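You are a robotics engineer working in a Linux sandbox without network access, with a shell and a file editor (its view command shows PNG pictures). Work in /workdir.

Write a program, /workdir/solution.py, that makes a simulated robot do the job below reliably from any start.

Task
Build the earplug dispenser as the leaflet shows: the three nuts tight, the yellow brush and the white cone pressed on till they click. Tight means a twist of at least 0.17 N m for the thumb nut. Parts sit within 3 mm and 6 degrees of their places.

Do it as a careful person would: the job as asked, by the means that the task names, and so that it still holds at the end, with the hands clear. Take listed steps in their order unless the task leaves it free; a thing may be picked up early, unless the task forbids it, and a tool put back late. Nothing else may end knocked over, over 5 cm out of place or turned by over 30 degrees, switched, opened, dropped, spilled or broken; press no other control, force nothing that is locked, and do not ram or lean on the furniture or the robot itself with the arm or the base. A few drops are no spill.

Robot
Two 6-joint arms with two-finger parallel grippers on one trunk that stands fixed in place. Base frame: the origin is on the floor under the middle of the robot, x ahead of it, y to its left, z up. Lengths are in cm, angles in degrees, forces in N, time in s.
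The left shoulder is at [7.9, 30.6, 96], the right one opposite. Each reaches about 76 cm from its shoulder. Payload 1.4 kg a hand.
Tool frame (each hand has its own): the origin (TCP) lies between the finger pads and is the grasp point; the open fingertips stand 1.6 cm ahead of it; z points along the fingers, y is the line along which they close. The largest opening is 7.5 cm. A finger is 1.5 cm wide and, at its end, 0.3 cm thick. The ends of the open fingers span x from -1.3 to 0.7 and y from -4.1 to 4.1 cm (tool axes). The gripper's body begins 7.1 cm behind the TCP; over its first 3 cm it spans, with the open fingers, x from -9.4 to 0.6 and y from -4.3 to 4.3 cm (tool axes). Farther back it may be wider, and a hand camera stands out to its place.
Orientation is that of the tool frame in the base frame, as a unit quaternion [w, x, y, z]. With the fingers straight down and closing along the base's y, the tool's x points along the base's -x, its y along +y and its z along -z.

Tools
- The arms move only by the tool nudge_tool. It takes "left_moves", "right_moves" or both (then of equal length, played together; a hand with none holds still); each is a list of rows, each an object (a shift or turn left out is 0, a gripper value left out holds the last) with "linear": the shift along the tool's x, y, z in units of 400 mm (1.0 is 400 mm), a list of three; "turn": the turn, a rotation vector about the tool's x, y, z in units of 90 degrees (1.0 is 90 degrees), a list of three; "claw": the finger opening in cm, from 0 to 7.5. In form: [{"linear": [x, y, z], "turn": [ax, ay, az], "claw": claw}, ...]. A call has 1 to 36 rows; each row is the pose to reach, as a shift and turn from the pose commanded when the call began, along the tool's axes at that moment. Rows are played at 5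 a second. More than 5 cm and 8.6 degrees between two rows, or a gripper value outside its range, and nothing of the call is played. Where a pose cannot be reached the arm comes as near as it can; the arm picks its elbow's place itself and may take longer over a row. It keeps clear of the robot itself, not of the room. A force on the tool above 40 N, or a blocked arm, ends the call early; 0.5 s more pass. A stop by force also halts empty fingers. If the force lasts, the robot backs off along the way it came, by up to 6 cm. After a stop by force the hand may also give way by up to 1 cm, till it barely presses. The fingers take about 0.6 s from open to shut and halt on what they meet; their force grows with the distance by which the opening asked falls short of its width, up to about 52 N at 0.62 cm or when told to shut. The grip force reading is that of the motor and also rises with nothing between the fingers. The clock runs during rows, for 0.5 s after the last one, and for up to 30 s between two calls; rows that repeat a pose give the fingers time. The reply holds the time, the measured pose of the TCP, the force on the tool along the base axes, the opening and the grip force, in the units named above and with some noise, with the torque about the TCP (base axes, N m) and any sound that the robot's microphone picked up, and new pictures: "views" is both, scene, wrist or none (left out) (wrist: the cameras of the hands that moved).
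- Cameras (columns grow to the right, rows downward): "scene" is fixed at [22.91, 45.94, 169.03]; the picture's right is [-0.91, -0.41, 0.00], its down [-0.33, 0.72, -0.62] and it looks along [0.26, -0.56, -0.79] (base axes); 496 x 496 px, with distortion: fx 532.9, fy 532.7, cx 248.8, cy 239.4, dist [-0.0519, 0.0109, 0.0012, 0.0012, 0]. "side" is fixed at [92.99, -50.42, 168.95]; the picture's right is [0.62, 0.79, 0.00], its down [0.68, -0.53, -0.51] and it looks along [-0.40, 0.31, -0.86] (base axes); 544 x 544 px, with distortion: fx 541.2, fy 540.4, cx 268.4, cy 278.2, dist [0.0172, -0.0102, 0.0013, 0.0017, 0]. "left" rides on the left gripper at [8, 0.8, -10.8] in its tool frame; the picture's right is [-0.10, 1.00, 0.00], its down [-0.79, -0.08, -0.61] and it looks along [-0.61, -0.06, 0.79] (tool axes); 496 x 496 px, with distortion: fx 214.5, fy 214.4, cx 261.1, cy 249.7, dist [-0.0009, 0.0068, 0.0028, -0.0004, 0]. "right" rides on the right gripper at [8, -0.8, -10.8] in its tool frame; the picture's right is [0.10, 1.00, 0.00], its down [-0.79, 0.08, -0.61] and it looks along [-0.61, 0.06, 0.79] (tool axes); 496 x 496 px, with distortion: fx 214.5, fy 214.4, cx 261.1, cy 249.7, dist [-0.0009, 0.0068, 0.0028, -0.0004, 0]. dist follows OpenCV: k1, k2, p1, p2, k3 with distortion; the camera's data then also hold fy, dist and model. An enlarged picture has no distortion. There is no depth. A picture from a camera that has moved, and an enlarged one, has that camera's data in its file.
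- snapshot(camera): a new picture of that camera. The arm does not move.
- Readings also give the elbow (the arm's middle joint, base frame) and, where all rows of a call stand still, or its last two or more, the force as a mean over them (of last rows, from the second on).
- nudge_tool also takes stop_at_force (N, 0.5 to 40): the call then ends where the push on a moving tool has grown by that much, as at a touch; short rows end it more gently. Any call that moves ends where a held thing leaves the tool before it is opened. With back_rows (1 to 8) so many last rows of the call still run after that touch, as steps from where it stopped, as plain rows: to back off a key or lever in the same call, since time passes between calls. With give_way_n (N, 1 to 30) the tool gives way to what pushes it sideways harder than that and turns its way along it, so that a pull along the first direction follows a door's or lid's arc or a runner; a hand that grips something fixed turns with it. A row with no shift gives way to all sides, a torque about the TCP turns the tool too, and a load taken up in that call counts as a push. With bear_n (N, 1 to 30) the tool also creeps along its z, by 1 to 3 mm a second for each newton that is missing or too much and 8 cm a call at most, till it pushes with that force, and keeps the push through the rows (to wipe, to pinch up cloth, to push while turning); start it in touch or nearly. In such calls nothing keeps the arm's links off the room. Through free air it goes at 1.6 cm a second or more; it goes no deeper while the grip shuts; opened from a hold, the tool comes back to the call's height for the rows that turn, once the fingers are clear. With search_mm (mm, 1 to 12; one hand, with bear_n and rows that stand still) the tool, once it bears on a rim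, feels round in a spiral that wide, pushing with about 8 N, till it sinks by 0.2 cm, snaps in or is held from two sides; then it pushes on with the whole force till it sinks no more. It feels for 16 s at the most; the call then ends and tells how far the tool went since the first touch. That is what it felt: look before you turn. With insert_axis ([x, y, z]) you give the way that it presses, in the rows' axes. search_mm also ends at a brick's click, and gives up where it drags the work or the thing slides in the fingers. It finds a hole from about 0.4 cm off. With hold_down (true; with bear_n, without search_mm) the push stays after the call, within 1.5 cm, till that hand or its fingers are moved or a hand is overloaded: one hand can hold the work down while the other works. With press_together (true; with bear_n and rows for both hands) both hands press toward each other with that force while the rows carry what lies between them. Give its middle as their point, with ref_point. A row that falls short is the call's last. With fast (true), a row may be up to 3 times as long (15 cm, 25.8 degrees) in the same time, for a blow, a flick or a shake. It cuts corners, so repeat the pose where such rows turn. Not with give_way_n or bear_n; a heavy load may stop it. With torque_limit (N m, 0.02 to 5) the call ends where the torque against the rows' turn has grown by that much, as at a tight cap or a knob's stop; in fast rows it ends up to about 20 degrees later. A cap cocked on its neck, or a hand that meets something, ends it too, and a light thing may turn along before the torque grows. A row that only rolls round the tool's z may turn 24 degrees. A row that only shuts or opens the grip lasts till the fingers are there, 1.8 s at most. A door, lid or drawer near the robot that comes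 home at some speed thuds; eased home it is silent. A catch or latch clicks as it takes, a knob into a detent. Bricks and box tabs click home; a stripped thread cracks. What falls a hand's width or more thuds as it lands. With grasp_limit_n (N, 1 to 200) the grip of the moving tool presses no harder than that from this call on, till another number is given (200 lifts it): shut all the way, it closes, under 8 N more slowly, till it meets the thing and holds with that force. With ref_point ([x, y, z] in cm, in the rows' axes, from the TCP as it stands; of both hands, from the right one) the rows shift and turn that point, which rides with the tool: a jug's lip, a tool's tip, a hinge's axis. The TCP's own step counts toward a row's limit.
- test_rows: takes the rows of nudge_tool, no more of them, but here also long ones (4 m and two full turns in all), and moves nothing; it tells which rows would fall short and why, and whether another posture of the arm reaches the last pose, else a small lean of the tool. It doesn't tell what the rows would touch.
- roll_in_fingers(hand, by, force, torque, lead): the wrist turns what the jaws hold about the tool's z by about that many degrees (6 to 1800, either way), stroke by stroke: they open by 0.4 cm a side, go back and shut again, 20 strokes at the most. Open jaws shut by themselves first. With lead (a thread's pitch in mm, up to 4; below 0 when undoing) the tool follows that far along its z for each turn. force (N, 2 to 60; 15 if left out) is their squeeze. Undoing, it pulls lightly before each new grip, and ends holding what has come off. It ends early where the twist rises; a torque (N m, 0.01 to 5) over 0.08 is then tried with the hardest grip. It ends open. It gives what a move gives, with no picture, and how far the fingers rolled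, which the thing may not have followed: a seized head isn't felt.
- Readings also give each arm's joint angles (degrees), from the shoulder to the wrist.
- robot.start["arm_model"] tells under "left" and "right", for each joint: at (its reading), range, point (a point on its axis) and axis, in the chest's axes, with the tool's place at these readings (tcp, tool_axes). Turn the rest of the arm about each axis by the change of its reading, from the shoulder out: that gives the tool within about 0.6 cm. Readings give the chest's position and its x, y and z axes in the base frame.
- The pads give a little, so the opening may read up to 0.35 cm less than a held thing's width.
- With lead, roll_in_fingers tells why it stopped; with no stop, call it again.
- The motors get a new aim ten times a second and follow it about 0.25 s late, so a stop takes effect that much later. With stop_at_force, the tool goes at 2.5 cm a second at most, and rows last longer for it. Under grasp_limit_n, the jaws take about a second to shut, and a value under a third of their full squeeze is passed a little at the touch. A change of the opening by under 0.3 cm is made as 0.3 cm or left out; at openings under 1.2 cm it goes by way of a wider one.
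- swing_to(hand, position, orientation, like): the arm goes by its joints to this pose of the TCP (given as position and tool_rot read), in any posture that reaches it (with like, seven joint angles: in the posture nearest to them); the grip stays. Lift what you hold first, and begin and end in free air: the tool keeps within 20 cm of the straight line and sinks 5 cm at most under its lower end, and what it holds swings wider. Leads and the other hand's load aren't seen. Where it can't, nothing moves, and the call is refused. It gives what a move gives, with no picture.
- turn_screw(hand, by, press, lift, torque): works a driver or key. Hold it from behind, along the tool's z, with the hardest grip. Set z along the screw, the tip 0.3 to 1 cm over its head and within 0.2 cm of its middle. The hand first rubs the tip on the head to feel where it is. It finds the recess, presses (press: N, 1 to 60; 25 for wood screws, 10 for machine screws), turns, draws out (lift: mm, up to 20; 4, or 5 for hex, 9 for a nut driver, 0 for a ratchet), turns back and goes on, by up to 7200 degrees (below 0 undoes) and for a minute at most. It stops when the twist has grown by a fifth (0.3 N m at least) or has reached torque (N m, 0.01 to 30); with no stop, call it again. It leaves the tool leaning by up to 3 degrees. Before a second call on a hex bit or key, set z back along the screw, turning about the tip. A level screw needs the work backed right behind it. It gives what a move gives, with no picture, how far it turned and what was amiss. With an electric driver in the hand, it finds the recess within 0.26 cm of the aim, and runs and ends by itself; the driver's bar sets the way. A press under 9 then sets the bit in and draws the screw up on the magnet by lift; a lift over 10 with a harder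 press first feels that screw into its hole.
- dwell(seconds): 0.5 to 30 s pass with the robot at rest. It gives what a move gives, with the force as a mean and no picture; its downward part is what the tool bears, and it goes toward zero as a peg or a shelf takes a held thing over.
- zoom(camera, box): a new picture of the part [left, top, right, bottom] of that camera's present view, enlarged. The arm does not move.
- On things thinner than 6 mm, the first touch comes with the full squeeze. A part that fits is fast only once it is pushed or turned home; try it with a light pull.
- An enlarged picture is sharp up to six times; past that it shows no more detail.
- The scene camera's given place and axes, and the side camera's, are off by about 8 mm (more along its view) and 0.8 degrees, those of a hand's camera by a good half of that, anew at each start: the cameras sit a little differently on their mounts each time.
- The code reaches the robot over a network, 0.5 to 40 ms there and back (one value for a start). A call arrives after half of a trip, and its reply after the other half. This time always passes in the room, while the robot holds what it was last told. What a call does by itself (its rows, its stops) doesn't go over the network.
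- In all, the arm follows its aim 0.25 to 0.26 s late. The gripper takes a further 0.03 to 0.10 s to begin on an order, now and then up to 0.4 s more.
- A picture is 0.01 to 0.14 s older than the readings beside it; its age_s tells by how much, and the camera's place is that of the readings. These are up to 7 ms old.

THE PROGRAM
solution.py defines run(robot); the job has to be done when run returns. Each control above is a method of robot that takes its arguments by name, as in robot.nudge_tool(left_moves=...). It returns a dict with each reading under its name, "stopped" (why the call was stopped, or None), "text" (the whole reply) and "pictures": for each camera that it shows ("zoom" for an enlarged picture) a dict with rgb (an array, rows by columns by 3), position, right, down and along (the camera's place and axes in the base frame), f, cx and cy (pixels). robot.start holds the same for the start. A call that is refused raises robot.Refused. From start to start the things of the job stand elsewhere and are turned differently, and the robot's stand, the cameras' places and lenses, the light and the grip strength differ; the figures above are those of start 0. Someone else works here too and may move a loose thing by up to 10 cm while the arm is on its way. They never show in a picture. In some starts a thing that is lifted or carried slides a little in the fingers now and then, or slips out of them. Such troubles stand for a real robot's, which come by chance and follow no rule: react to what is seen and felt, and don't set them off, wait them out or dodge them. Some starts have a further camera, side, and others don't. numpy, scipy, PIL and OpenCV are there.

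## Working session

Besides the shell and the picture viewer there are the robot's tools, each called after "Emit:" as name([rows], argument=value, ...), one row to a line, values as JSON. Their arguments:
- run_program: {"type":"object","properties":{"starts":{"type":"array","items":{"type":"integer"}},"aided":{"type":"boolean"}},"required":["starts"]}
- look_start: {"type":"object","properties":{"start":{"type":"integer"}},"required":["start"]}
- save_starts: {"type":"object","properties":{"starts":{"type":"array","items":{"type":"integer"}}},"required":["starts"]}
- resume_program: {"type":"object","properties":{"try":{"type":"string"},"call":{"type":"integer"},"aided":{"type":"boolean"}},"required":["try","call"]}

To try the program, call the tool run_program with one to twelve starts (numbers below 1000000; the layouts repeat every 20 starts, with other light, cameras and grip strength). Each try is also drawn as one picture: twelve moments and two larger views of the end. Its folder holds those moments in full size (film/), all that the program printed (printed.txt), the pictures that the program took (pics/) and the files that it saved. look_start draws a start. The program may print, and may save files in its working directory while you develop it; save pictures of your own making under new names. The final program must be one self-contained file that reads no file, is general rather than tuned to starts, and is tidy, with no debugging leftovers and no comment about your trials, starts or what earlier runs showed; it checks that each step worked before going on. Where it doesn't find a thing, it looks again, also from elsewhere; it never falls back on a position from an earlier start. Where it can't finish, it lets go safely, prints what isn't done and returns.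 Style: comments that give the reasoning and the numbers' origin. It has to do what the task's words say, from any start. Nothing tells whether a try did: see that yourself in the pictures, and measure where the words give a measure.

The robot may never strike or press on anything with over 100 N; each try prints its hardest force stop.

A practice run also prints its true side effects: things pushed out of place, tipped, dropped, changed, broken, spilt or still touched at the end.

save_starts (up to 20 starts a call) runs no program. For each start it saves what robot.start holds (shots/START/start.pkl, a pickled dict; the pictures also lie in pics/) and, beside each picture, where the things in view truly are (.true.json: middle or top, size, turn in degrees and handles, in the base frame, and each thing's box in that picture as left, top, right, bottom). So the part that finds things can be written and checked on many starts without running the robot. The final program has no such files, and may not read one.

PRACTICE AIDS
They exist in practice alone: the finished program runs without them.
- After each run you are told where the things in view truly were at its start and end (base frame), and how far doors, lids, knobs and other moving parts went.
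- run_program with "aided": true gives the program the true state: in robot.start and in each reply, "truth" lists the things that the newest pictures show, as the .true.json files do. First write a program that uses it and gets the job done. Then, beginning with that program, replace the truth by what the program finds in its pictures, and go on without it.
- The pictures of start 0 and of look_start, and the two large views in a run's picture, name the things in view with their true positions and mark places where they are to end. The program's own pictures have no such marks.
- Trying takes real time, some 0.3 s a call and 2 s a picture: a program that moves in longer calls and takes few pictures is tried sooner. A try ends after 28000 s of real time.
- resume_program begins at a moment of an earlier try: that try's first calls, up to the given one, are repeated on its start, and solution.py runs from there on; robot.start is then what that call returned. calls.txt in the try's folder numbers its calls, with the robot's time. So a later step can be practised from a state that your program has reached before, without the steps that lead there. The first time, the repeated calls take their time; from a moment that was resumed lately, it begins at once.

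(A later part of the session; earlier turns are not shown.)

```bash
cd /workdir && cat src/c_vision.py src/d_arm.py
```

```text
# ---------------------------------------------------------------- pictures and edge fitting

def camera_pose(picture):
    u, _, v = np.linalg.svd(np.c_[picture["right"], picture["down"], picture["along"]])
    return pose(picture["position"], u @ v)


class Camera:
    """Where a camera stood, and what of the robot was in its way. All pictures from there share it."""

    def __init__(self, T, blockers=()):
        self.T, self.blockers = T, list(blockers)


class View:
    """An enlarged picture, which has no distortion."""

    def __init__(self, picture, camera):
        self.camera = camera
        self.f, self.centre = picture["f"], np.array([picture["cx"], picture["cy"]]) - 0.5
        self.rgb = np.ascontiguousarray(picture["rgb"])
        self.size = np.array(self.rgb.shape[1::-1])
        # The root evens out the contrast of edges between dark and between bright things.
        self.tone = cv2.GaussianBlur(16 * np.sqrt(self.rgb.astype(np.float32) + 12), (0, 0), 0.8)
        self.responses = {}

    def project(self, points):
        local = apply(inv(self.camera.T), points)
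        depth = np.maximum(local[..., 2], 1e-3)
        return self.centre + self.f * local[..., :2] / depth[..., None], depth

    def inside(self, pixels, border=3):
        return ((pixels >= border) & (pixels < self.size - 1 - border)).all(-1)

    def ray(self, pixel):
        return self.camera.T[:3, :3] @ unit(np.r_[(pixel - self.centre) / self.f, 1])

    def response(self, shrink):
        """For eight directions, from 0 to 1: how clearly an edge runs across it at each pixel."""
        if shrink not in self.responses:
            small = cv2.resize(self.tone, None, fx=1 / shrink, fy=1 / shrink, interpolation=cv2.INTER_AREA)
            gx, gy = cv2.Sobel(small, -1, 1, 0) / 8, cv2.Sobel(small, -1, 0, 1) / 8
            slope = np.array([norm(gx * np.float32(c) + gy * np.float32(s), axis=2)
                              for c, s, _ in map(heading, np.arange(8) * 22.5)])
            along = np.roll(slope, 4, 0)
            self.responses[shrink] = np.clip(slope - 1.5 * along - 0.4, 0, None) / (slope + 3)
        return self.responses[shrink]

    def smoothed(self, shrink):
        if -shrink not in self.responses:
            self.responses[-shrink] = np.array([cv2.GaussianBlur(m, (0, 0), 0.6) for m in self.response(shrink)])
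        return self.responses[-shrink]


def stitched(tiles):
    """One view made of overlapping tiles from one camera."""
    f = tiles[0].f
    centre = np.max([tile.centre * f / tile.f for tile in tiles], 0) - 3
    size = tuple(np.max([centre + (tile.size - tile.centre) * f / tile.f for tile in tiles], 0).astype(int) - 3)
    total = 0
    for tile in tiles:
        ramp = np.minimum(np.arange(tile.size[0]), np.arange(tile.size[0])[::-1]).clip(0.1, 60)
        weighted = (np.dstack([tile.rgb, np.ones(tile.size)]) * np.outer(ramp, ramp)[..., None]).astype(np.float32)
        total = total + cv2.warpAffine(weighted, np.c_[np.eye(2) * f / tile.f, centre - tile.centre * f / tile.f], size)
    rgb = np.round(total[..., :3] / (total[..., 3:] + 1e-9)).astype(np.uint8)
    return View({"rgb": rgb, "f": f, "cx": centre[0] + 0.5, "cy": centre[1] + 0.5}, tiles[0].camera)


def sample(image, pixels):
    pixels = pixels.astype(np.float32)
    return cv2.remap(image, pixels[..., 0], pixels[..., 1], cv2.INTER_LINEAR, borderMode=cv2.BORDER_REPLICATE)


def seen_edges(eye, body, others=()):
    """Points and tangents, in the body's own frame, of those edges that show from the eye."""
    local_eye = apply(inv(body.T), eye)
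    rows = body.shape.edges(local_eye)
    lifted = rows[:, 0] + 0.02 * unit(rows[:, 2] + rows[:, 3])
    if not body.shape.clear:
        keep = ~body.shape.hides(lifted, local_eye)
        rows, lifted = rows[keep], lifted[keep]
    lifted = apply(body.T, lifted)
    lifted += 0.12 * unit(eye - lifted)
    for other in others:
        if other is not body and not other.shape.clear and len(rows):
            keep = ~other.hides(lifted, eye)
            rows, lifted = rows[keep], lifted[keep]
    return rows[:, :2]


def drawn(view, T, edges):
    """The edges of a body at T in a view: points, pixels, normals in the picture, depths."""
    points = apply(T, edges[:, 0])
    pixels, depth = view.project(points)
    run = unit(view.project(points + 0.01 * edges[:, 1] @ T[:3, :3].T)[0] - pixels)
    keep = view.inside(pixels) & (depth > 1)
    return points[keep], pixels[keep], np.c_[-run[keep, 1], run[keep, 0]], depth[keep]


def edge_offsets(view, pixels, normals, reach):
    """How far along each normal the likeliest edge lies, and how clear it is (0: there is none)."""
    steps = np.arange(-int(reach) - 2, int(reach) + 3)
    line = pixels[:, None] + steps[:, None] * normals[:, None]
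    side = 1.5 * np.c_[normals[:, 1], -normals[:, 0]][:, None]
    left, middle, right = [sample(view.tone, line + k * side) for k in (-1, 0, 1)]
    profile = (left + middle + right) / 3
    slope = norm(profile[:, 2:] - profile[:, :-2], axis=2) / 2
    along = norm(right - left, axis=2)[:, 2:-2] / 3
    a, b, c = slope[:, :-2], slope[:, 1:-1], slope[:, 2:]
    clear = np.where((b >= a) & (b > c) & (b > 1.2) & (b > 1.5 * along), b / (b + 4), 0)
    offset = steps[2:-2] + 0.5 * (a - c) / np.minimum(a - 2 * b + c, -1e-6)
    best = (clear * np.exp(-(steps[2:-2] / reach) ** 2)).argmax(1)
    rows = np.arange(len(best))
    return np.where(clear[rows, best] > 0, offset[rows, best], 0), clear[rows, best]


def direction_bins(normals):
    return np.round(np.arctan2(normals[:, 1], normals[:, 0]) * 8 / np.pi).astype(int) % 8


def pixel_rates(view, points, pixels, normals, depth):
    """How many pixels an edge moves along its normal for each cm that its point moves."""
    inward = -(normals * (pixels - view.centre)).sum(1)
    return (np.c_[normals * view.f, inward] / depth[:, None]) @ view.camera.T[:3, :3].T


def doubt(shift, turn):
    """The covariance of a pose that may be off by so many cm and degrees."""
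    return np.diag(np.r_[np.broadcast_to(shift, 3), np.broadcast_to(turn, 3)] ** 2.0)


class Free:
    """Bodies or cameras that a fit may move as one, with the covariance of their pose."""

    def __init__(self, members, spread, about=None):
        self.members = members
        self.start = self.T = members[0].T if about is None else about
        self.prior, self.spread, self.stiffness = spread, spread, inv(spread)

    def move(self, step):
        new = moved(self.T, step[:3], step[3:])
        for member in self.members:
            member.T = new @ inv(self.T) @ member.T
        self.T = new

    def rates(self, view, body, points, pixels_per_cm):
        """How far edges of a body move in a view for each cm and degree that this free moves."""
        sign = (body in self.members) - (view.camera in self.members)
        return sign * np.c_[pixels_per_cm, np.radians(np.cross(points - self.T[:3, 3], pixels_per_cm))]


def outlines(pairs, others):
    """For each camera and body among pairs of a view and a body: the edges that show."""
    return {(camera, body): seen_edges(camera.T[:3, 3], body, others + camera.blockers)
            for camera, body in {(view.camera, body) for view, body in pairs}}


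def search(pairs, free, others, seed, shrinks=(8, 4, 4, 2, 2), count=1200):
    """Move the free to the best of many poses drawn from its covariance, ever closer round the good ones."""
    rng, edges, tracks = np.random.default_rng(seed), outlines(pairs, others), []
    for view, body in pairs:
        rows = edges[view.camera, body]
        points, pixels, normals, depth = drawn(view, body.T, rows[::len(rows) // 150 + 1])
        flow = [free.rates(view, body, points, pixel_rates(view, points, pixels, 0 * pixels + way, depth))
                for way in np.eye(2)]
        tracks.append((view, pixels, np.stack(flow, 1), direction_bins(normals)))
    best, scale = np.zeros((1, 6)), 1.3
    for shrink in shrinks:
        steps = best[np.arange(count) % len(best)]
        steps[len(best):] += scale * rng.normal(size=(count - len(best), 6)) @ np.linalg.cholesky(free.prior).T
        scores = np.zeros(count)
        for view, pixels, flow, bins in tracks:
            maps = np.pad(view.response(shrink), ((0, 0), (1, 1), (1, 1)))
            u, v = ((pixels[..., None] + flow @ steps.T + 0.5) / shrink + 1).astype(int).transpose(1, 0, 2)
            scores += maps[bins[:, None], v.clip(0, maps.shape[1] - 1), u.clip(0, maps.shape[2] - 1)].sum(0)
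        best, scale = steps[np.argsort(-scores)[:15]], scale * 0.5
    free.move(best[0])


def fit(pairs, free, others, reaches=(8, 5, 3, 2, 2)):
    """Move the free till the bodies' edges lie on the views' edges (robust Gauss-Newton).

    Gives the share of the edge points that found an edge, and their number."""
    found = count = 0
    for turn, reach in enumerate(reaches):
        if turn in (0, len(reaches) - 2):
            edges = outlines(pairs, others)
        rows = [np.zeros((0, 9))]
        for view, body in pairs:
            points, pixels, normals, depth = drawn(view, body.T, edges[view.camera, body])
            if len(points):
                # An edge is known to about 0.4 px, a shape to about 0.1 mm.
                rows.append(np.c_[free.rates(view, body, points, pixel_rates(view, points, pixels, normals, depth)),
                                  np.transpose(edge_offsets(view, pixels, normals, reach)),
                                  np.hypot(0.4, 0.01 * view.f / depth)])
        J, (offset, clear, noise) = np.concatenate(rows)[:, :6], np.concatenate(rows)[:, 6:].T
        pull, step = free.stiffness @ difference(free.start, free.T), np.zeros(6)
        for width in (1.0, 0.5, 0.35, 0.35):
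            # Neighbouring points err alike, so only one in four counts.
            w = clear / noise ** 2 / 4 / (1 + ((offset - J @ step) / max(width * reach, 1.0)) ** 2) ** 2
            free.spread = inv(J.T @ (J * w[:, None]) + free.stiffness)
            step = free.spread @ (J.T @ (w * offset) + pull)
        free.move(step)
        found, count = ((clear > 0) & (np.abs(offset - J @ step) < 2.5 * noise)).sum(), len(offset)
    return found / max(count, 1), count


def locate(pairs, free, others, enough, tries=4):
    """Search and fit, anew till that share of the edge points has found an edge. Gives the best share."""
    results = []
    for seed in range(tries):
        free.move(difference(free.start, free.T))
        search(pairs, free, others, seed)
        results.append((fit(pairs, free, others)[0], free.T, free.spread))
        if results[-1][0] >= enough:
            break
    share, T, free.spread = max(results, key=lambda result: result[0])
    free.move(difference(T, free.T))
    return share


# ---------------------------------------------------------------- the arms
# Lengths are those of robot.start["arm_model"]. Poses are reckoned from the shoulder: the
# first joint's axis at the height of the second.

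SHOULDERS = {"left": np.array([6.0, 30.0, 96.0]), "right": np.array([6.0, -30.0, 96.0])}
LINKS = [((0, 0, 0), 2), ((2, 0, 0), 1), ((0, 0, 26.4), 1), ((24.5, 0, 6), 1), ((7.4, 0, 0), 2), ((0, 0, 0), 0)]
FLANGE = pose((16.63, 0, -4.4), [[0, 0, 1], [0, 1, 0], [-1, 0, 0]])
UPPER_ARM, FOREARM = 26.4, np.hypot(24.5, 6)
STRETCH = 51.0  # shoulder to wrist with the elbow still bent by 18 degrees
LOW, HIGH = np.array([-140, -80, -70, -84, -85, -115]), np.array([140, 110, 80, 84, 85, 115])
STIFFNESS = np.radians([80, 80, 80, 10, 10, 10])  # N m for each degree that a joint trails its aim
FRICTION = np.array([0.58, 1.95, 1.0, 1.38, 1.03, 0.9])  # degrees by which a sliding joint trails its aim
DROOP = np.array([0, 0.25, 0.28, 0, 0, 0])  # degrees by which it hangs under its aim besides


def chain(q):
    """The tool's pose, and a point on each joint's axis and that axis."""
    T, points, axes = np.eye(4), [], []
    for (offset, axis), a in zip(LINKS, q):
        T = T @ pose(offset, rot(np.eye(3)[axis] * a))
        points.append(T[:3, 3])
        axes.append(T[:3, axis])
    return T @ FLANGE, np.array(points), np.array(axes)


def forward(q):
    return chain(q)[0]


def inverse(T):
    """Joint angles for one tool pose or many, and by how many cm each lies out of reach."""
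    R = T[..., :3, :3]
    x, y, z = np.moveaxis(T[..., :3, 3] - 16.63 * R[..., 2] - 4.4 * R[..., 0], -1, 0)
    q1 = np.arctan2(y, x)
    c, s = np.cos(q1)[..., None], np.sin(q1)[..., None]
    ahead, across = c * R[..., 0, :] + s * R[..., 1, :], c * R[..., 1, :] - s * R[..., 0, :]
    pitch = np.arctan2(-R[..., 2, 2], ahead[..., 2])
    q5, q6 = np.arcsin(across[..., 2].clip(-1, 1)), np.arctan2(across[..., 0], across[..., 1])
    u, v = np.hypot(x, y) - 2 - 7.4 * np.cos(pitch), z + 7.4 * np.sin(pitch)
    span = np.hypot(u, v).clip(5, STRETCH)
    upper = np.arctan2(v, u) + np.arccos((UPPER_ARM ** 2 + span ** 2 - FOREARM ** 2) / (2 * UPPER_ARM * span))
    fore = np.arctan2(v, u) - np.arccos((FOREARM ** 2 + span ** 2 - UPPER_ARM ** 2) / (2 * FOREARM * span))
    q2 = np.pi / 2 - upper
    q3 = np.arctan2(6, 24.5) - fore - q2
    return np.degrees(np.stack([q1, q2, q3, pitch - q2 - q3, q5, q6], -1)), np.hypot(u, v) - STRETCH


def weight_torques(q):
    """N m at each joint from the arm's own weight, with rough masses (kg) for its links."""
    _, p, axes = chain(q)
    masses = [(1, 1.5, (p[1] + p[2]) / 2), (2, 1.0, (p[2] + p[3]) / 2), (3, 0.85, p[4]), (5, 0.7, p[4] + 8 * axes[5])]
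    return sum((np.arange(6) <= link) * (np.cross(at - p, -0.0981 * mass * UP) * axes).sum(1)
               for link, mass, at in masses)


def attitude(azimuth, tilt, roll=0.0):
    """The tool's axes with the fingers tilted from straight down toward an azimuth."""
    return rot(UP * azimuth) @ rot((0, 180 - tilt, 0)) @ rot(UP * roll)


def camera_seat(side):
    """A hand camera's nominal pose in the tool frame."""
    y = 0.8 if side == "left" else -0.8
    along = unit((-0.6093, -0.075 * y, 0.7907))
    right = unit(np.cross(along, UP))
    return pose((8, y, -10.8), np.c_[right, np.cross(along, right), along])


# One finger, as fitted to the hand cameras' pictures: its cross-sections from the tip to the root.
FINGER = [[(0.5, 0, 1.6), (-0.61, 0, 1.6), (0.44, 0.305, 1.6), (0.487, 0, 0.175), (-1.92, 0, 0.175)],
          [(0.477, 0.068, -0.865), (-2.875, 0.068, -0.865), (0.436, 0.687, -0.865)],
          [(0.436, 0.347, -5.29), (-6.935, 0.347, -5.29), (0.436, 2.5, -5.29)]]
PALM = Shape(box((-9.4, 0.8), (-7, 7), (-10, -5.3), 5), box((-9, 0), (-4.5, 4.5), (-24, -10), 5))
PAD = np.array([-0.1, 0, 0.9])  # the middle of the pads' flat ends


def fingers(opening):
    return Shape(*[Hull((np.array(a + b) + (0, opening / 2, 0)) * (1, side, 1), step=0.15)
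                   for side in (-1, 1) for a, b in zip(FINGER, FINGER[1:])])


# What the readings don't tell about an arm, learnt from its camera by a Kalman filter: the
# shoulder's pose, each joint's zero, the camera's seat, each joint's sag for a N m, half its
# play, and a remainder that only holds near the present posture.
STAND, ZERO, SEAT, SAG, PLAY, LOCAL = [slice(k, k + 6) for k in range(0, 36, 6)]
LOCAL_SPREAD = np.array([0.08, 0.06, 0.08, 0.12, 0.12, 0.12])
FIRST_GUESS = np.r_[np.zeros(18), 0, 0.07, 0.07, 0, 0, 0, 0.25, 0, 0, 0, 0.1, 0.1, np.zeros(6)]
FIRST_SPREAD = np.r_[2.5, 2.5, 1, 0.5, 0.5, 2, 1, 1, 1, 2.5, 2.5, 2.5, [0.4] * 3, [0.3] * 3,
                     0, 0.05, 0.05, 0.3, 0.3, 0, 0.12, 0, 0, 0.05, 0.1, 0.1, LOCAL_SPREAD]


class Arm:
    """One arm. Its motors are at q, by the readings; its links are at self.angles."""

    def __init__(self, robot, side, floor):
        self.robot, self.side = robot, side
        self.guess = floor @ pose(SHOULDERS[side])
        self.state, self.spread = FIRST_GUESS.copy(), np.diag(FIRST_SPREAD ** 2)
        self.q = self.aim = self.motor_angles(robot.start)
        self.flank = np.zeros(6)  # -1 to 1: on which side of its play each joint lies
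        self.camera_seat = camera_seat(side)
        self.lens = robot.start["pictures"][side]
        self.held = self.grip = None  # the part in the fingers, and its pose in the tool frame
        self.read(robot.start)
        self.synchronise()

    def motor_angles(self, reply):
        """The joint readings are rounded to 0.1 degree; the tool's and the elbow's places refine them."""
        q = np.array(reply[self.side + "_joint angles"])[[0, 1, 3, 4, 5, 6]] - (0, 0, 90, 0, 90, 0)
        q *= (1, 1, 1, 1, -1, 1) if self.side == "right" else (-1, 1, 1, 1, 1, -1)
        T, points, axes = chain(q)
        rows, misses = [np.eye(6) / 0.035], [np.zeros(6)]
        for name, point, joints, noise in (("_position", T[:3, 3], 6, 0.012), ("_elbow", points[2], 2, 0.02)):
            rows.append(np.radians(np.cross(axes, point - points)).T * (np.arange(6) < joints) / noise)
            misses.append((reply[self.side + name] - SHOULDERS[self.side] - point) / noise)
        return q + np.linalg.lstsq(np.vstack(rows), np.concatenate(misses), rcond=None)[0]

    def read(self, reply, way=()):
        q = self.motor_angles(reply)
        for step in np.diff([self.q, *way, q], axis=0):
            self.flank = np.clip(self.flank + step / np.maximum(self.state[PLAY], 0.08), -1, 1)
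        keep = np.ones(36)
        keep[LOCAL] = np.exp(-norm(q - self.q) / 40 - 0.15 * np.minimum(np.abs(q - self.q), 1))
        self.state, self.spread = self.state * keep, self.spread * np.outer(keep, keep)
        self.spread[LOCAL, LOCAL] += np.diag(LOCAL_SPREAD ** 2 * (1 - keep[LOCAL] ** 2))
        self.q, self.reply, self.opening = q, reply, reply[self.side + "_gripper_width"]
        if self.held:
            self.held.T = self.hand @ self.grip

    def synchronise(self):
        """Make the commanded pose a known one again: swing_to sets it exactly."""
        T = forward(self.q)
        x, y, z, w = Rotation.from_matrix(T[:3, :3]).as_quat()
        self.aim = self.q
        self.read(self.robot.swing_to(hand=self.side, position=(T[:3, 3] + SHOULDERS[self.side]).tolist(),
                                      orientation=[w, x, y, z], like=self.reply[self.side + "_joint angles"]))

    def error(self, q):
        """Link angles less motor angles, in the middle of the play."""
        return self.state[ZERO] + self.state[LOCAL] + self.state[SAG] * weight_torques(q)

    @property
    def shoulder(self):
        return moved(self.guess, *self.state[STAND].reshape(2, 3))

    @property
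    def seat(self):
        return moved(self.camera_seat, *self.state[SEAT].reshape(2, 3))

    @property
    def angles(self):
        return self.q + self.error(self.q) - self.state[PLAY] * self.flank

    @property
    def hand(self):
        return self.shoulder @ forward(self.angles)

    def solve(self, hand):
        return inverse(inv(self.shoulder) @ hand)

    def rates(self, angles, point=None):
        """The hand's shift (at a point; the TCP if none) and turn for a degree of each joint."""
        T, points, axes = chain(angles)
        shoulder = self.shoulder
        point = apply(shoulder, T[:3, 3]) if point is None else point
        axes = axes @ shoulder[:3, :3].T
        return np.r_[np.radians(np.cross(axes, point - apply(shoulder, points))).T, axes.T]

    def camera_rates(self):
        """How the camera's pose depends on the filter's state."""
        hand = self.hand
        eye = apply(hand, self.seat[:3, 3])
        joints, stand = self.rates(self.angles, eye), np.eye(6)
        stand[:3, 3:] = np.radians(np.cross(np.eye(3), eye - self.shoulder[:3, 3])).T
        return np.hstack([stand, joints, np.kron(np.eye(2), hand[:3, :3]), joints * weight_torques(self.q),
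                          -joints * self.flank, joints])

    def learn(self, rates, free):
        """Take over what a fit found about a pose whose prior came from this filter."""
        gain = self.spread @ rates.T @ free.stiffness
        self.state = self.state + gain @ difference(free.T, free.start)
        self.spread = self.spread - gain @ (inv(free.stiffness) - free.spread) @ gain.T

    def camera(self):
        hand = self.hand
        return Camera(hand @ self.seat, [Body("fingers", fingers(self.opening), hand), Body("palm", PALM, hand)])

    def picture(self, camera, left, top, size):
        box = [float(left), float(top), float(left + size), float(top + size)]
        return View(self.robot.zoom(camera=self.side, box=box)["pictures"]["zoom"], camera)

    def close_up(self, camera, points):
        """The most enlarged picture that shows all these points."""
        local, full = apply(inv(camera.T), points), len(self.lens["rgb"])
        pixels = (self.lens["cx"], self.lens["cy"]) + self.lens["f"] * local[:, :2] / local[:, 2:].clip(1)
        low, high = pixels.min(0).clip(0, full), pixels.max(0).clip(0, full)
        size = np.clip((high - low).max() + 24, full / 6, full)
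        return self.picture(camera, *((low + high - size) / 2).clip(0, full - size), size)

    def send(self, aims, claws=None, way=(), **options):
        """Play joint aims as rows, one each, with more between them where a row would be too long."""
        rows, last = [], self.aim
        for aim, claw in zip(aims, np.broadcast_to(claws, len(aims))):
            step = difference(forward(aim), forward(last))
            count = int(max(norm(step[:3]) / 4.8, norm(step[3:]) / 8.3)) + 1
            rows += [(last + (aim - last) * (k + 1) / count, claw) for k in range(count)]
            last = aim
        for some in np.array_split(np.arange(len(rows)), (len(rows) + 35) // 36):
            back, moves = inv(forward(self.aim)), []
            for k in some:
                self.aim, claw = rows[k]
                T = back @ forward(self.aim)
                moves.append({"linear": (T[:3, 3] / 40).tolist(), "turn": (rotvec(T[:3, :3]) / 90).tolist()})
                if claw is not None:
                    moves[-1]["claw"] = float(claw)
            reply = self.robot.nudge_tool(**{self.side + "_moves": moves}, **options)
            if reply["stopped"] or "out of reach" in reply["text"]:
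                self.read(reply)
                self.synchronise()
                return reply
        self.read(reply, way)
        return reply

    def effort(self, angles, force, torque=(0, 0, 0)):
        """By how many degrees the aims must lead for the pads to exert this force (N) and torque (N m)."""
        rates = self.rates(angles, apply(self.shoulder @ forward(angles), PAD))
        return (np.degrees(force @ rates[:3]) / 100 + torque @ rates[3:]) / STIFFNESS

    def rest(self, q):
        """The aim at which motors at q bear just the weight of the arm and of what it holds."""
        return q - DROOP + self.effort(q, UP * (self.held.kind.weight if self.held else 0))

    def lead(self, path):
        """For links that are to pass these angles: the motors' angles, and aims that lead them by their friction."""
        way, aims, last, flank = [], [], self.angles, self.flank
        motor = self.q
        for angles in path:
            sense = np.sign(angles - last) * (np.abs(angles - last) > 0.01)
            flank = np.where(sense, sense, flank)
            motor = np.where(sense, angles - self.error(angles - self.state[ZERO]) + self.state[PLAY] * flank, motor)
            way.append(motor)
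            aims.append(self.rest(motor) + FRICTION * sense)
            last = np.where(sense, angles, last)
        return way, aims

    def follow(self, path, claw=None):
        """Take the links through these angles, one set a row, and leave the motors at rest."""
        way, aims = self.lead(path)
        return self.send(aims + [aims[-1]] * 2 + [self.rest(way[-1])], claw, way[:-4])

    def line(self, hand, speed=1.5, claw=None):
        """Move the hand straight to this pose."""
        step = difference(hand, self.hand)
        shares = np.linspace(0, 1, int(norm(step[:3])) + 2)
        path = self.solve(np.array([moved(self.hand, s * step[:3], s * step[3:]) for s in shares]))[0]
        return self.follow(paced(path.clip(LOW, HIGH), speed), claw)

    def claw(self, opening, rows=3, **options):
        return self.send([self.aim] * rows, opening, **options)


def paced(path, speed=3.5, gentle=0.3):
    """Sets of joint angles along a path, a row apart: up to speed cm a row, gently at both ends."""
    path = np.array(path)
    steps = [difference(forward(b), forward(a)) for a, b in zip(path, path[1:])]
    marks = np.cumsum([0] + [max(norm(s[:3]), norm(s[3:]) / 2, 1e-6) for s in steps])
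    half, step = [0.0], gentle
    while half[-1] < marks[-1] / 2:
        half.append(half[-1] + step)
        step = min(step * 1.8, speed)
    half = np.array(half) * marks[-1] / 2 / half[-1]
    stops = np.r_[half[1:], marks[-1] - half[-2::-1]]
    return np.stack([np.interp(stops, marks, column) for column in path.T], 1)
```

```bash
cd /workdir && cat src/e_find.py src/f_room.py src/h_look.py
```

```text
# ---------------------------------------------------------------- finding the board

def find_board(views, bodies, height):
    """The world frame, as the robot's base frame has it, from the colours of the board and its big parts."""
    xs, ys = np.arange(*BOARD_X, 0.5) + 0.25, np.arange(*BOARD_Y, 0.5) + 0.25
    cells = np.stack(np.meshgrid(xs, ys, 0.3), -1)[:, :, 0]
    plan = np.zeros(cells.shape, np.float32) + COLOURS["board"]
    for body in bodies:
        if body.name in COLOURS:
            plan[body.distance(cells.reshape(-1, 3)).reshape(cells.shape[:2]) < 0.15] = COLOURS[body.name]

    def features(rgb):
        r, g, b = np.log(cv2.GaussianBlur(rgb.astype(np.float32), (0, 0), 2) + 10).transpose(2, 0, 1)
        return np.dstack([g / 2, r - g, g - b])

    plane = np.stack(np.meshgrid(np.arange(5, 100, 0.5), np.arange(-85, 85, 0.5), height), -1)[:, :, 0]
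    found = []
    for yaw in range(-15, 16, 3):
        turned = pose(R=rot(UP * yaw))
        scores = sum(maximum_filter(cv2.matchTemplate(features(sample(v.rgb, v.project(apply(turned, plane))[0])),
                                                      features(plan), cv2.TM_CCOEFF_NORMED), 3).clip(0) ** 2 for v in views)
        row, column = np.unravel_index(scores.argmax(), scores.shape)
        found.append((scores.max(), turned @ pose(plane[row, column] - (xs[0], ys[0], 0))))
    return max(found, key=lambda pair: pair[0])


# ---------------------------------------------------------------- finding loose parts
# Very many poses are scored at once against all views: by edges where the part would have
# them, and by its colour. The best are shaken, scored again and at last fitted.

_heights = np.linspace(-1, 1, 160)
SIGHTS = np.array([heading(137.508 * k) * np.sqrt(1 - z * z) + UP * z for k, z in enumerate(_heights)], np.float32)
SEARCHED_X, SEARCHED_Y = (-24.5, 17), (-54, 54)


@lru_cache(None)
def templates(kind):
    """About the part's middle: points and tangents of its edges as seen along each of SIGHTS; points inside it.

    Half of the points run the way most edges do and half across, so that a pair of lines can't pass for a part."""
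    rng, count, edges = np.random.default_rng(0), 24 if kind.size < 3 else 48, []
    for sight in SIGHTS:
        rows = seen_edges(kind.middle + 40 * sight, Part(kind, np.eye(4)))
        runs = unit(np.cross(rows[:, 1], sight))
        along = np.abs(runs @ np.linalg.eigh(runs.T @ runs)[1][:, -1]) > 0.75
        edges.append(np.concatenate([half[np.linspace(0, len(half) - 1, count).astype(int)]
                                     for half in (rows[along], rows[~along])]))
    edges = np.array(edges)
    inner = rng.uniform(kind.shape.points.min(0), kind.shape.points.max(0), (2000, 3))
    inner = inner[kind.shape.distance(inner) < -0.07][:12]
    return [a.astype(np.float32) for a in (edges[:, :, 0] - kind.middle, edges[:, :, 1], inner - kind.middle)]


def tints(view):
    """Brightness, redness and yellowness of each pixel, as logarithms against the board's wood."""
    r, g, b = np.log(cv2.resize(view.rgb, None, fx=0.5, fy=0.5, interpolation=cv2.INTER_AREA) + np.float32(6)).transpose(2, 0, 1)
    tint = np.dstack([g, r - g, g - b])
    wood = np.array([(x, y, 0) for x in (-18.5, -16, -13.5, -11.5, 9.5) for y in range(-36, 37, 2)], float)
    pixels = view.project(wood)[0]
    u, v = (pixels[view.inside(pixels)] / 2).astype(int).T
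    return tint - np.median(tint[v, u], 0) if len(u) > 10 else None


def lookup(image, pixels, *layer):
    return image[(*layer, pixels[..., 1].astype(int).clip(0, image.shape[-2] - 1),
                  pixels[..., 0].astype(int).clip(0, image.shape[-1] - 1))]


class Hunt:
    """The search for one kind of part in some views."""

    def __init__(self, kind, views, known):
        self.kind, self.views, self.known = kind, views, known
        self.colour, self.open = {}, {}
        for view in views:
            tint = tints(view)
            beyond = np.maximum(kind.colour[:, 0] - tint, tint - kind.colour[:, 1]).clip(0) / (0.25, 0.08, 0.15)
            self.colour[view] = np.exp(-(beyond ** 2).sum(2))
            self.open[view] = np.zeros(view.size[::-1] // 8, np.uint8)
            self.open[view][2:-2, 2:-2] = 1
            for body in view.camera.blockers:
                for solid in body.shape.solids:
                    pixels, depth = view.project(apply(body.T, solid.table[:, 0]))
                    if (depth > 1).any():
                        cv2.fillConvexPoly(self.open[view], cv2.convexHull((pixels[depth > 1] / 8).astype(np.int32)), 0)

    def resting(self, places, rotations):
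        """The places, raised or lowered till the part touches the ground."""
        corners = (self.kind.corners - self.kind.middle) @ rotations.transpose(0, 2, 1)
        return np.c_[places[:, :2], (ground(corners + places[:, None]) - corners[..., 2]).max(1)]

    def score(self, places, rotations, slack):
        """From 0 to 1: how well edges, which may be off by slack cm, and colour bear each pose out."""
        points, tangents, inner = templates(self.kind)
        sums = np.zeros((4, len(places)))
        for view in self.views:
            pixels, depth = view.project(places)
            seen = np.flatnonzero(lookup(self.open[view], pixels / 8))
            back = inv(view.camera.T)
            f, centre = np.float32(view.f), (view.centre + 0.5).astype(np.float32)
            shrink = int(np.clip(round(slack * view.f / 35), 2, 12))
            maps = view.smoothed(shrink)
            for some in np.array_split(seen, len(seen) // 2000 + 1):
                p = apply(back, places[some]).astype(np.float32)[:, None]
                R = (back[:3, :3] @ rotations[some]).astype(np.float32)
                sight = ((p @ R)[:, 0] @ SIGHTS.T).argmin(1)
                R = np.ascontiguousarray(R.transpose(0, 2, 1))
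                X, t, Y = points[sight] @ R + p, tangents[sight] @ R, inner @ R + p
                X = X[..., :2] / X[..., 2:]
                run = t[..., :2] - X * t[..., 2:]
                bins = (np.arctan2(run[..., 0], -run[..., 1]) * np.float32(8 / np.pi) + np.float32(8.5)).astype(int) & 7
                weight = 35 / norm(p[:, 0], axis=1)
                found = lookup(maps, (centre + f * X) / shrink, bins)
                sums[:2, some] += weight * found.reshape(-1, 2, points.shape[1] // 2).mean(2).T
                sums[2, some] += weight * lookup(self.colour[view], (centre + f * Y[..., :2] / Y[..., 2:]) / 2).mean(1)
                sums[3, some] += weight
        along, across, colour = sums[:3] / (sums[3] + 0.25)
        return 2 * along * across / (along + across + 1e-9) * np.minimum(0.3 + 1.2 * colour, 1)

    def guesses(self, step):
        """Poses in which the part could lie, wherever the views show edges and its colour."""
        kind = self.kind
        cells = np.stack(np.meshgrid(np.arange(*SEARCHED_X, step), np.arange(*SEARCHED_Y, step), 0), -1).reshape(-1, 3)
        spins = np.arange(0, kind.spins if kind.keyed else 1, 8)
        leans = [t for t in (12, 30, 70) if t < 20 or kind.size < 2]
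        for tilt in (*kind.rests, *leans):
            count = max(1, int(2 * np.pi * kind.size * np.sin(np.radians(tilt)) / (1.6 * step)))
            rotations = np.array([rot(tilt * heading(360 * k / count)) @ rot(UP * spin) for k in range(count) for spin in spins])
            spots = cells
            if tilt in leans:  # it can only lean on the board's edge
                spots = cells[within(cells, BOARD_X, BOARD_Y, kind.size) & ~within(cells, BOARD_X, BOARD_Y)]
            low = ((kind.corners - kind.middle) @ rotations[0].T)[:, 2].min()
            spots = spots + UP * (ground(spots) - low)[:, None]
            sums = np.zeros((3, len(spots)))
            for view in self.views:
                pixels = view.project(spots)[0]
                busy = cv2.blur(view.response(4).max(0), (int(kind.size * view.f / 60) | 1,) * 2)
                colour = cv2.blur(self.colour[view], (int(kind.radius * view.f / 60) | 1,) * 2)
                sums += lookup(self.open[view], pixels / 8) * np.array(
                    [lookup(busy, pixels / 4) > 0.03, lookup(colour, pixels / 2), np.ones(len(spots))])
            spots = spots[(sums[0] > 0.6 * sums[2]) & (sums[1] > 0.3 * sums[2])]
            for body in self.known:
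                spots = spots[body.distance(spots) > (0.25 if body.name != "pegs" else -1)]
            rotations = np.tile(rotations, (len(spots), 1, 1))
            yield self.resting(np.repeat(spots, count * len(spins), 0), rotations), rotations

    def best(self, count):
        """So many of the likeliest poses, with their scores."""
        kind, rng, seeds = self.kind, np.random.default_rng(0), []
        step = 0.2 + 0.07 * kind.size
        for places, rotations in self.guesses(step):
            scores = self.score(places, rotations, 0.7 * step)
            for _ in range(min(count + 3, len(scores))):
                k = scores.argmax()
                seeds.append((places[k], rotations[k]))
                scores[norm(places - places[k], axis=1) < 0.8 * kind.radius] = 0
        if not seeds:
            return []
        places, rotations = map(np.array, zip(*seeds))
        for shake in (0.8, 0.6, 0.45, 0.3, 0.2, 0.15):
            noise = rng.normal(size=(len(seeds), 150, 6)) * shake * step * (np.arange(150) > 0)[:, None]
            noise = noise.reshape(-1, 6)
            rotations = Rotation.from_rotvec(noise[:, 3:] / kind.size).as_matrix() @ np.repeat(rotations, 150, 0)
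            places = np.repeat(places, 150, 0) + 0.7 * noise[:, :3]
            floor = self.resting(places, rotations)[:, 2]
            places[:, 2] = places[:, 2].clip(floor - 0.3, floor + 1)
            scores = self.score(places, rotations, max(0.7 * shake * step, 0.08)).reshape(-1, 150)
            keep = scores.argmax(1) + 150 * np.arange(len(seeds))
            places, rotations = places[keep], rotations[keep]
        return [(s, Part(kind, pose(p - R @ kind.middle, R))) for s, p, R in zip(scores.max(1), places, rotations)]


def overlap(a, b):
    return b.distance(apply(a.T, templates(a.kind)[2] + a.kind.middle)).min() < 0 or norm(a.middle - b.middle) < 1.3


def find_parts(kinds, views, known):
    """The likeliest parts of these kinds (a kind is listed once for each that is wanted)."""
    offers = [offer for kind in dict.fromkeys(kinds) for offer in Hunt(kind, views, known).best(kinds.count(kind))]
    found = []
    for score, part in sorted(offers, key=lambda offer: -offer[0]):
        if not any(overlap(part, other) or overlap(other, part) for _, other in found):
            found.append((score, part))
    return found


# ---------------------------------------------------------------- room for the hand
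# Everything stands on the table and is reached from above, so a map of heights tells all:
# a hand that is above it is free, and so is its way straight up.

CELL = 0.125
CORNER = np.array([-32.0, -64.0])
MARGINS = (0.3, 1.0)  # kept sideways by the fingers, and by the rest of the hand
CRUISE = 9.0  # long moves pass over the tallest loose part, wherever someone may have put it


@lru_cache(None)
def bare_heights():
    cells = np.stack(np.meshgrid(np.arange(512), np.arange(1024), indexing="ij"), -1) * CELL + CORNER
    x, y = cells[..., 0], cells[..., 1]
    heights = np.where(x < -25.5, -12, ground(cells))
    # Behind the board leans the leaflet; beside it lie other people's things.
    behind = np.where(np.abs(y) < 26, 16.0, 21.0)
    return np.maximum(heights, np.where(x > behind, (3 * (x - behind)).clip(0, 30), -12)).astype(np.float32)


@lru_cache(None)
def skin(shape):
    """Points all over a shape, nowhere farther apart than the smaller margin."""
    points = [shape.points]
    for solid in shape.solids:
        low, high = solid.table[:, 0].min(0), solid.table[:, 0].max(0)
        grid = np.stack(np.meshgrid(*[np.linspace(a, b, int((b - a) / 0.22) + 2) for a, b in zip(low, high)]), -1)
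        grid = grid.reshape(-1, 3)
        points.append(grid[np.abs(solid.distance(grid) + 0.1) < 0.12])
    return np.concatenate(points)


@lru_cache(None)
def finger_points(closed, opened):
    """Points along the edges of the room that the fingers sweep between two openings."""
    # At each z: the x of the slanted edge, and how far the inner and the outer face stand back.
    table = np.array([(-6.6, -9.3, 0.35, 2.5), (-5.3, -9.3, 0.35, 2.5), (-4, -6, 0.27, 2.0), (-0.87, -2.9, 0.07, 0.7),
                      (0.18, -1.95, 0, 0.53), (1.6, -0.65, 0, 0.32)])
    levels = np.r_[np.arange(1.6, -1, -0.4), np.arange(-1.4, -6.7, -0.65)]
    back, inner, outer = [np.interp(levels, table[:, 0], column) for column in table.T[1:]]
    inner, outer = inner + closed / 2, outer + opened / 2
    return np.concatenate([np.c_[0.52 + a * (back - 0.52), side * (inner + b * (outer - inner)), levels] for side in (-1, 1)
                           for a, b in ((0, 0), (0, 0.5), (0, 1), (0.5, 1), (1, 1), (1, 0.5), (1, 0))])


# The rail, the motors' barrel, the block on it, the camera's bar and the camera.
BODY_POINTS = np.array(
    [*product(np.linspace(-9.4, 0.6, 7), np.linspace(-4.3, 4.3, 6), [-7.1]),
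     *product((-9.4, 0.6), np.linspace(-4.3, 4.3, 6), [-9.0]),
     *[3.1 * heading(a) + (-4.4, 0, z) for a in range(0, 360, 45) for z in np.arange(-10.5, -21, -2)],
     *product([-9.2], (-1.2, 1.2), (-10.5, -12)),
     *product(np.arange(0, 8, 1.5), [0], [-11.7]),
     *product((7.5, 10.0), (-1.8, 0, 1.8), (-13, -10.4))])


class Relief:
    """The heights of all that stands on the table, spread sideways by each of the margins."""

    def __init__(self, bodies):
        heights = bare_heights().copy()
        for body in bodies:
            if body.shape is not BOARD:
                points = apply(body.T, skin(body.shape))
                np.maximum.at(heights, self.cells(points), points[:, 2])
        self.maps = [cv2.dilate(heights, cv2.getStructuringElement(cv2.MORPH_ELLIPSE, (int(2 * margin / CELL) + 1,) * 2))
                     for margin in MARGINS]

    @staticmethod
    def cells(points):
        return tuple(((points[..., k] - np.float32(CORNER[k])) / CELL + 0.5).astype(np.int32).clip(0, size - 1)
                     for k, size in enumerate((512, 1024)))

    def depth(self, frames, points, wide):
        """By how much each of the frames must rise for these points of it to be free."""
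        depths = []
        for some in np.array_split(frames.astype(np.float32), len(frames) // 1000 + 1):
            placed = (some[:, :3, :3] @ points.T.astype(np.float32) + some[:, :3, 3:]).transpose(0, 2, 1)
            depths.append((self.maps[wide][self.cells(placed)] - placed[..., 2]).max(1))
        return np.concatenate(depths)

    def hand_depth(self, hands, closed, opened):
        """By how much each hand must rise to have room: 1.5 mm under the fingers, 5 mm under the rest."""
        return np.maximum(self.depth(hands, finger_points(closed, opened), False) + 0.15,
                          self.depth(hands, BODY_POINTS, True) + 0.5)

    def route(self, arm, goal, opening):
        """Joint angles from where the arm is to a goal: straight up, over all that is in the way, and down."""
        ends = difference(forward(goal), forward(arm.angles))
        count = int(norm(ends[:3]) + norm(goal - arm.angles) / 5) + 3
        hands = arm.shoulder @ np.array([forward(q) for q in np.linspace(arm.angles, goal, count)])
        points = [finger_points(*sorted((round(arm.opening, 1), round(opening, 1)))), BODY_POINTS]
        if arm.held:
            points.append(apply(arm.grip, arm.held.shape.points))
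        points = np.concatenate(points)
        rise = self.depth(hands, points, True) + 1.5
        if norm(ends[:2]) > 6 or norm(ends[3:]) > 20:
            rise = np.maximum(rise, CRUISE - (hands[:, 2, :3] @ points.T).min(1) - hands[:, 2, 3])
        apart = np.abs(np.subtract.outer(np.arange(count), np.arange(count)))
        rise = (rise - 0.6 * (apart - 1).clip(0)).max(1).clip(0)
        way = ([moved(hands[0], UP * h) for h in np.arange(0, rise[0], 1.5)]
               + [moved(hand, UP * h) for hand, h in zip(hands, rise)]
               + [moved(hands[-1], UP * h) for h in np.arange(0, rise[-1], 1.5)[::-1]])
        return arm.solve(np.array(way))[0].clip(LOW, HIGH)


# ---------------------------------------------------------------- the bench: what is where

PARKED = {"left": np.array([30.0, -15, 15, 75, 0, 0]), "right": np.array([-30.0, -15, 15, 75, 0, 0])}


class Trouble(Exception):
    """A step did not go as it should."""


class Bench:
    """The two arms and all that is known to stand on the table."""

    def __init__(self, robot):
        self.robot = robot
        self.fixed = [Body(name, shape, np.eye(4)) for name, shape in
                      (("board", BOARD), ("base", BASE), ("holders", HOLDERS), ("pegs", PEGS))]
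        self.loose, self.built = [], []
        self.laid = [Part(kind, pose(place)) for kind, place in LAID.items()]
        views = []
        for name in ("scene", "side"):
            if name in robot.start["pictures"]:
                size = len(robot.start["pictures"][name]["rgb"])
                picture = robot.zoom(camera=name, box=[0, 0, size, size])["pictures"]["zoom"]
                views.append(View(picture, Camera(camera_pose(picture))))
        likeness, world = find_board(views, self.fixed + self.laid, 75.1)
        self.arms = [Arm(robot, side, inv(world)) for side in ("right", "left")]

    @property
    def bodies(self):
        return self.fixed + self.built + self.loose

    def relief(self, without=None):
        return Relief([body for body in self.bodies if body is not without])

    def travel(self, arm, goal, opening=None):
        """Take an arm to a hand's pose or to joint angles, with the other arm out of its way."""
        for other in self.arms:
            if other is not arm and np.shape(goal) == (4, 4) and norm(other.angles - PARKED[other.side]) > 12:
                self.travel(other, PARKED[other.side])
        if np.shape(goal) == (4, 4):
            goal = arm.solve(goal)[0].clip(LOW, HIGH)
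        path = self.relief(arm.held).route(arm, goal, arm.opening if opening is None else opening)
        rows = paced(path, 3.0 if arm.held else 4.0)
        way, aims = arm.lead(rows)
        aims += [aims[-1]] * 2 + [arm.rest(way[-1])]
        # The fingers keep their opening till they have risen clear of what they stood beside.
        claws = [opening if k >= min(6, len(rows) // 2) else None for k in range(len(aims))]
        return arm.send(aims, claws, way[:-4])

    def viewpoint(self, arm, target, distance, steep, skew, lead):
        """The hand's pose from which its camera sees a target, lead degrees off the picture's middle, clear of the fingers."""
        x, y, _ = target - arm.shoulder[:3, 3]
        azimuth = np.degrees(np.arctan2(y, x)) + skew
        R = attitude(azimuth, steep + lead - 37.6)
        return pose(target - distance * attitude(azimuth, steep)[:, 2] - R @ arm.seat[:3, 3], R)

    def seat_camera(self, arm):
        """Learn how the camera sits on its hand from its view of the fingers, against the bright table."""
        target = np.array([-13, -22 if arm.side == "right" else 22, 0])
        self.travel(arm, self.viewpoint(arm, target, 28, 22, 0, 0), 7)
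        views = []
        for opening in (7, 4, 0.8):
            arm.claw(opening)
            blockers = [Body("fingers", fingers(arm.opening), np.eye(4)), Body("palm", PALM, np.eye(4))]
            views.append(arm.picture(Camera(arm.seat, blockers), 120, 170, 280))
        free = Free([view.camera for view in views], arm.spread[SEAT, SEAT])
        locate([(view, view.camera.blockers[0]) for view in views], free, [], 0.6)
        arm.learn(np.eye(36)[SEAT], free)

    def look(self, arm, spots=(), tiles=(), marks=()):
        """Take a whole picture and enlarged ones, and learn from the landmarks in them where the camera is."""
        camera, rates = arm.camera(), arm.camera_rates()
        marks = self.fixed + self.built + list(marks)
        others = list(dict.fromkeys(self.bodies + marks))
        free = Free([camera, *camera.blockers] + [arm.held] * bool(arm.held),
                    rates @ arm.spread @ rates.T + doubt(0.01, 0.02))
        views = [arm.picture(camera, 0, 0, 496)]
        first = locate(list(product(views, marks)), free, others, 0.6, tries=3)
        views += [arm.close_up(camera, points) for points in spots] + [arm.picture(camera, *tile) for tile in tiles]
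        share, count = fit(list(product(views, marks)), free, others, (6, 4, 2, 2))
        surprise = difference(free.T, free.start)
        surprise = np.sqrt(surprise @ free.stiffness @ surprise)
        note("look", arm.side, first, share, count, surprise, difference(free.T, free.start), views=views, bodies=others)
        if surprise < 6 and share > 0.3:
            arm.learn(rates, free)
        free.move(difference(arm.hand @ arm.seat, free.T))
        return views
```

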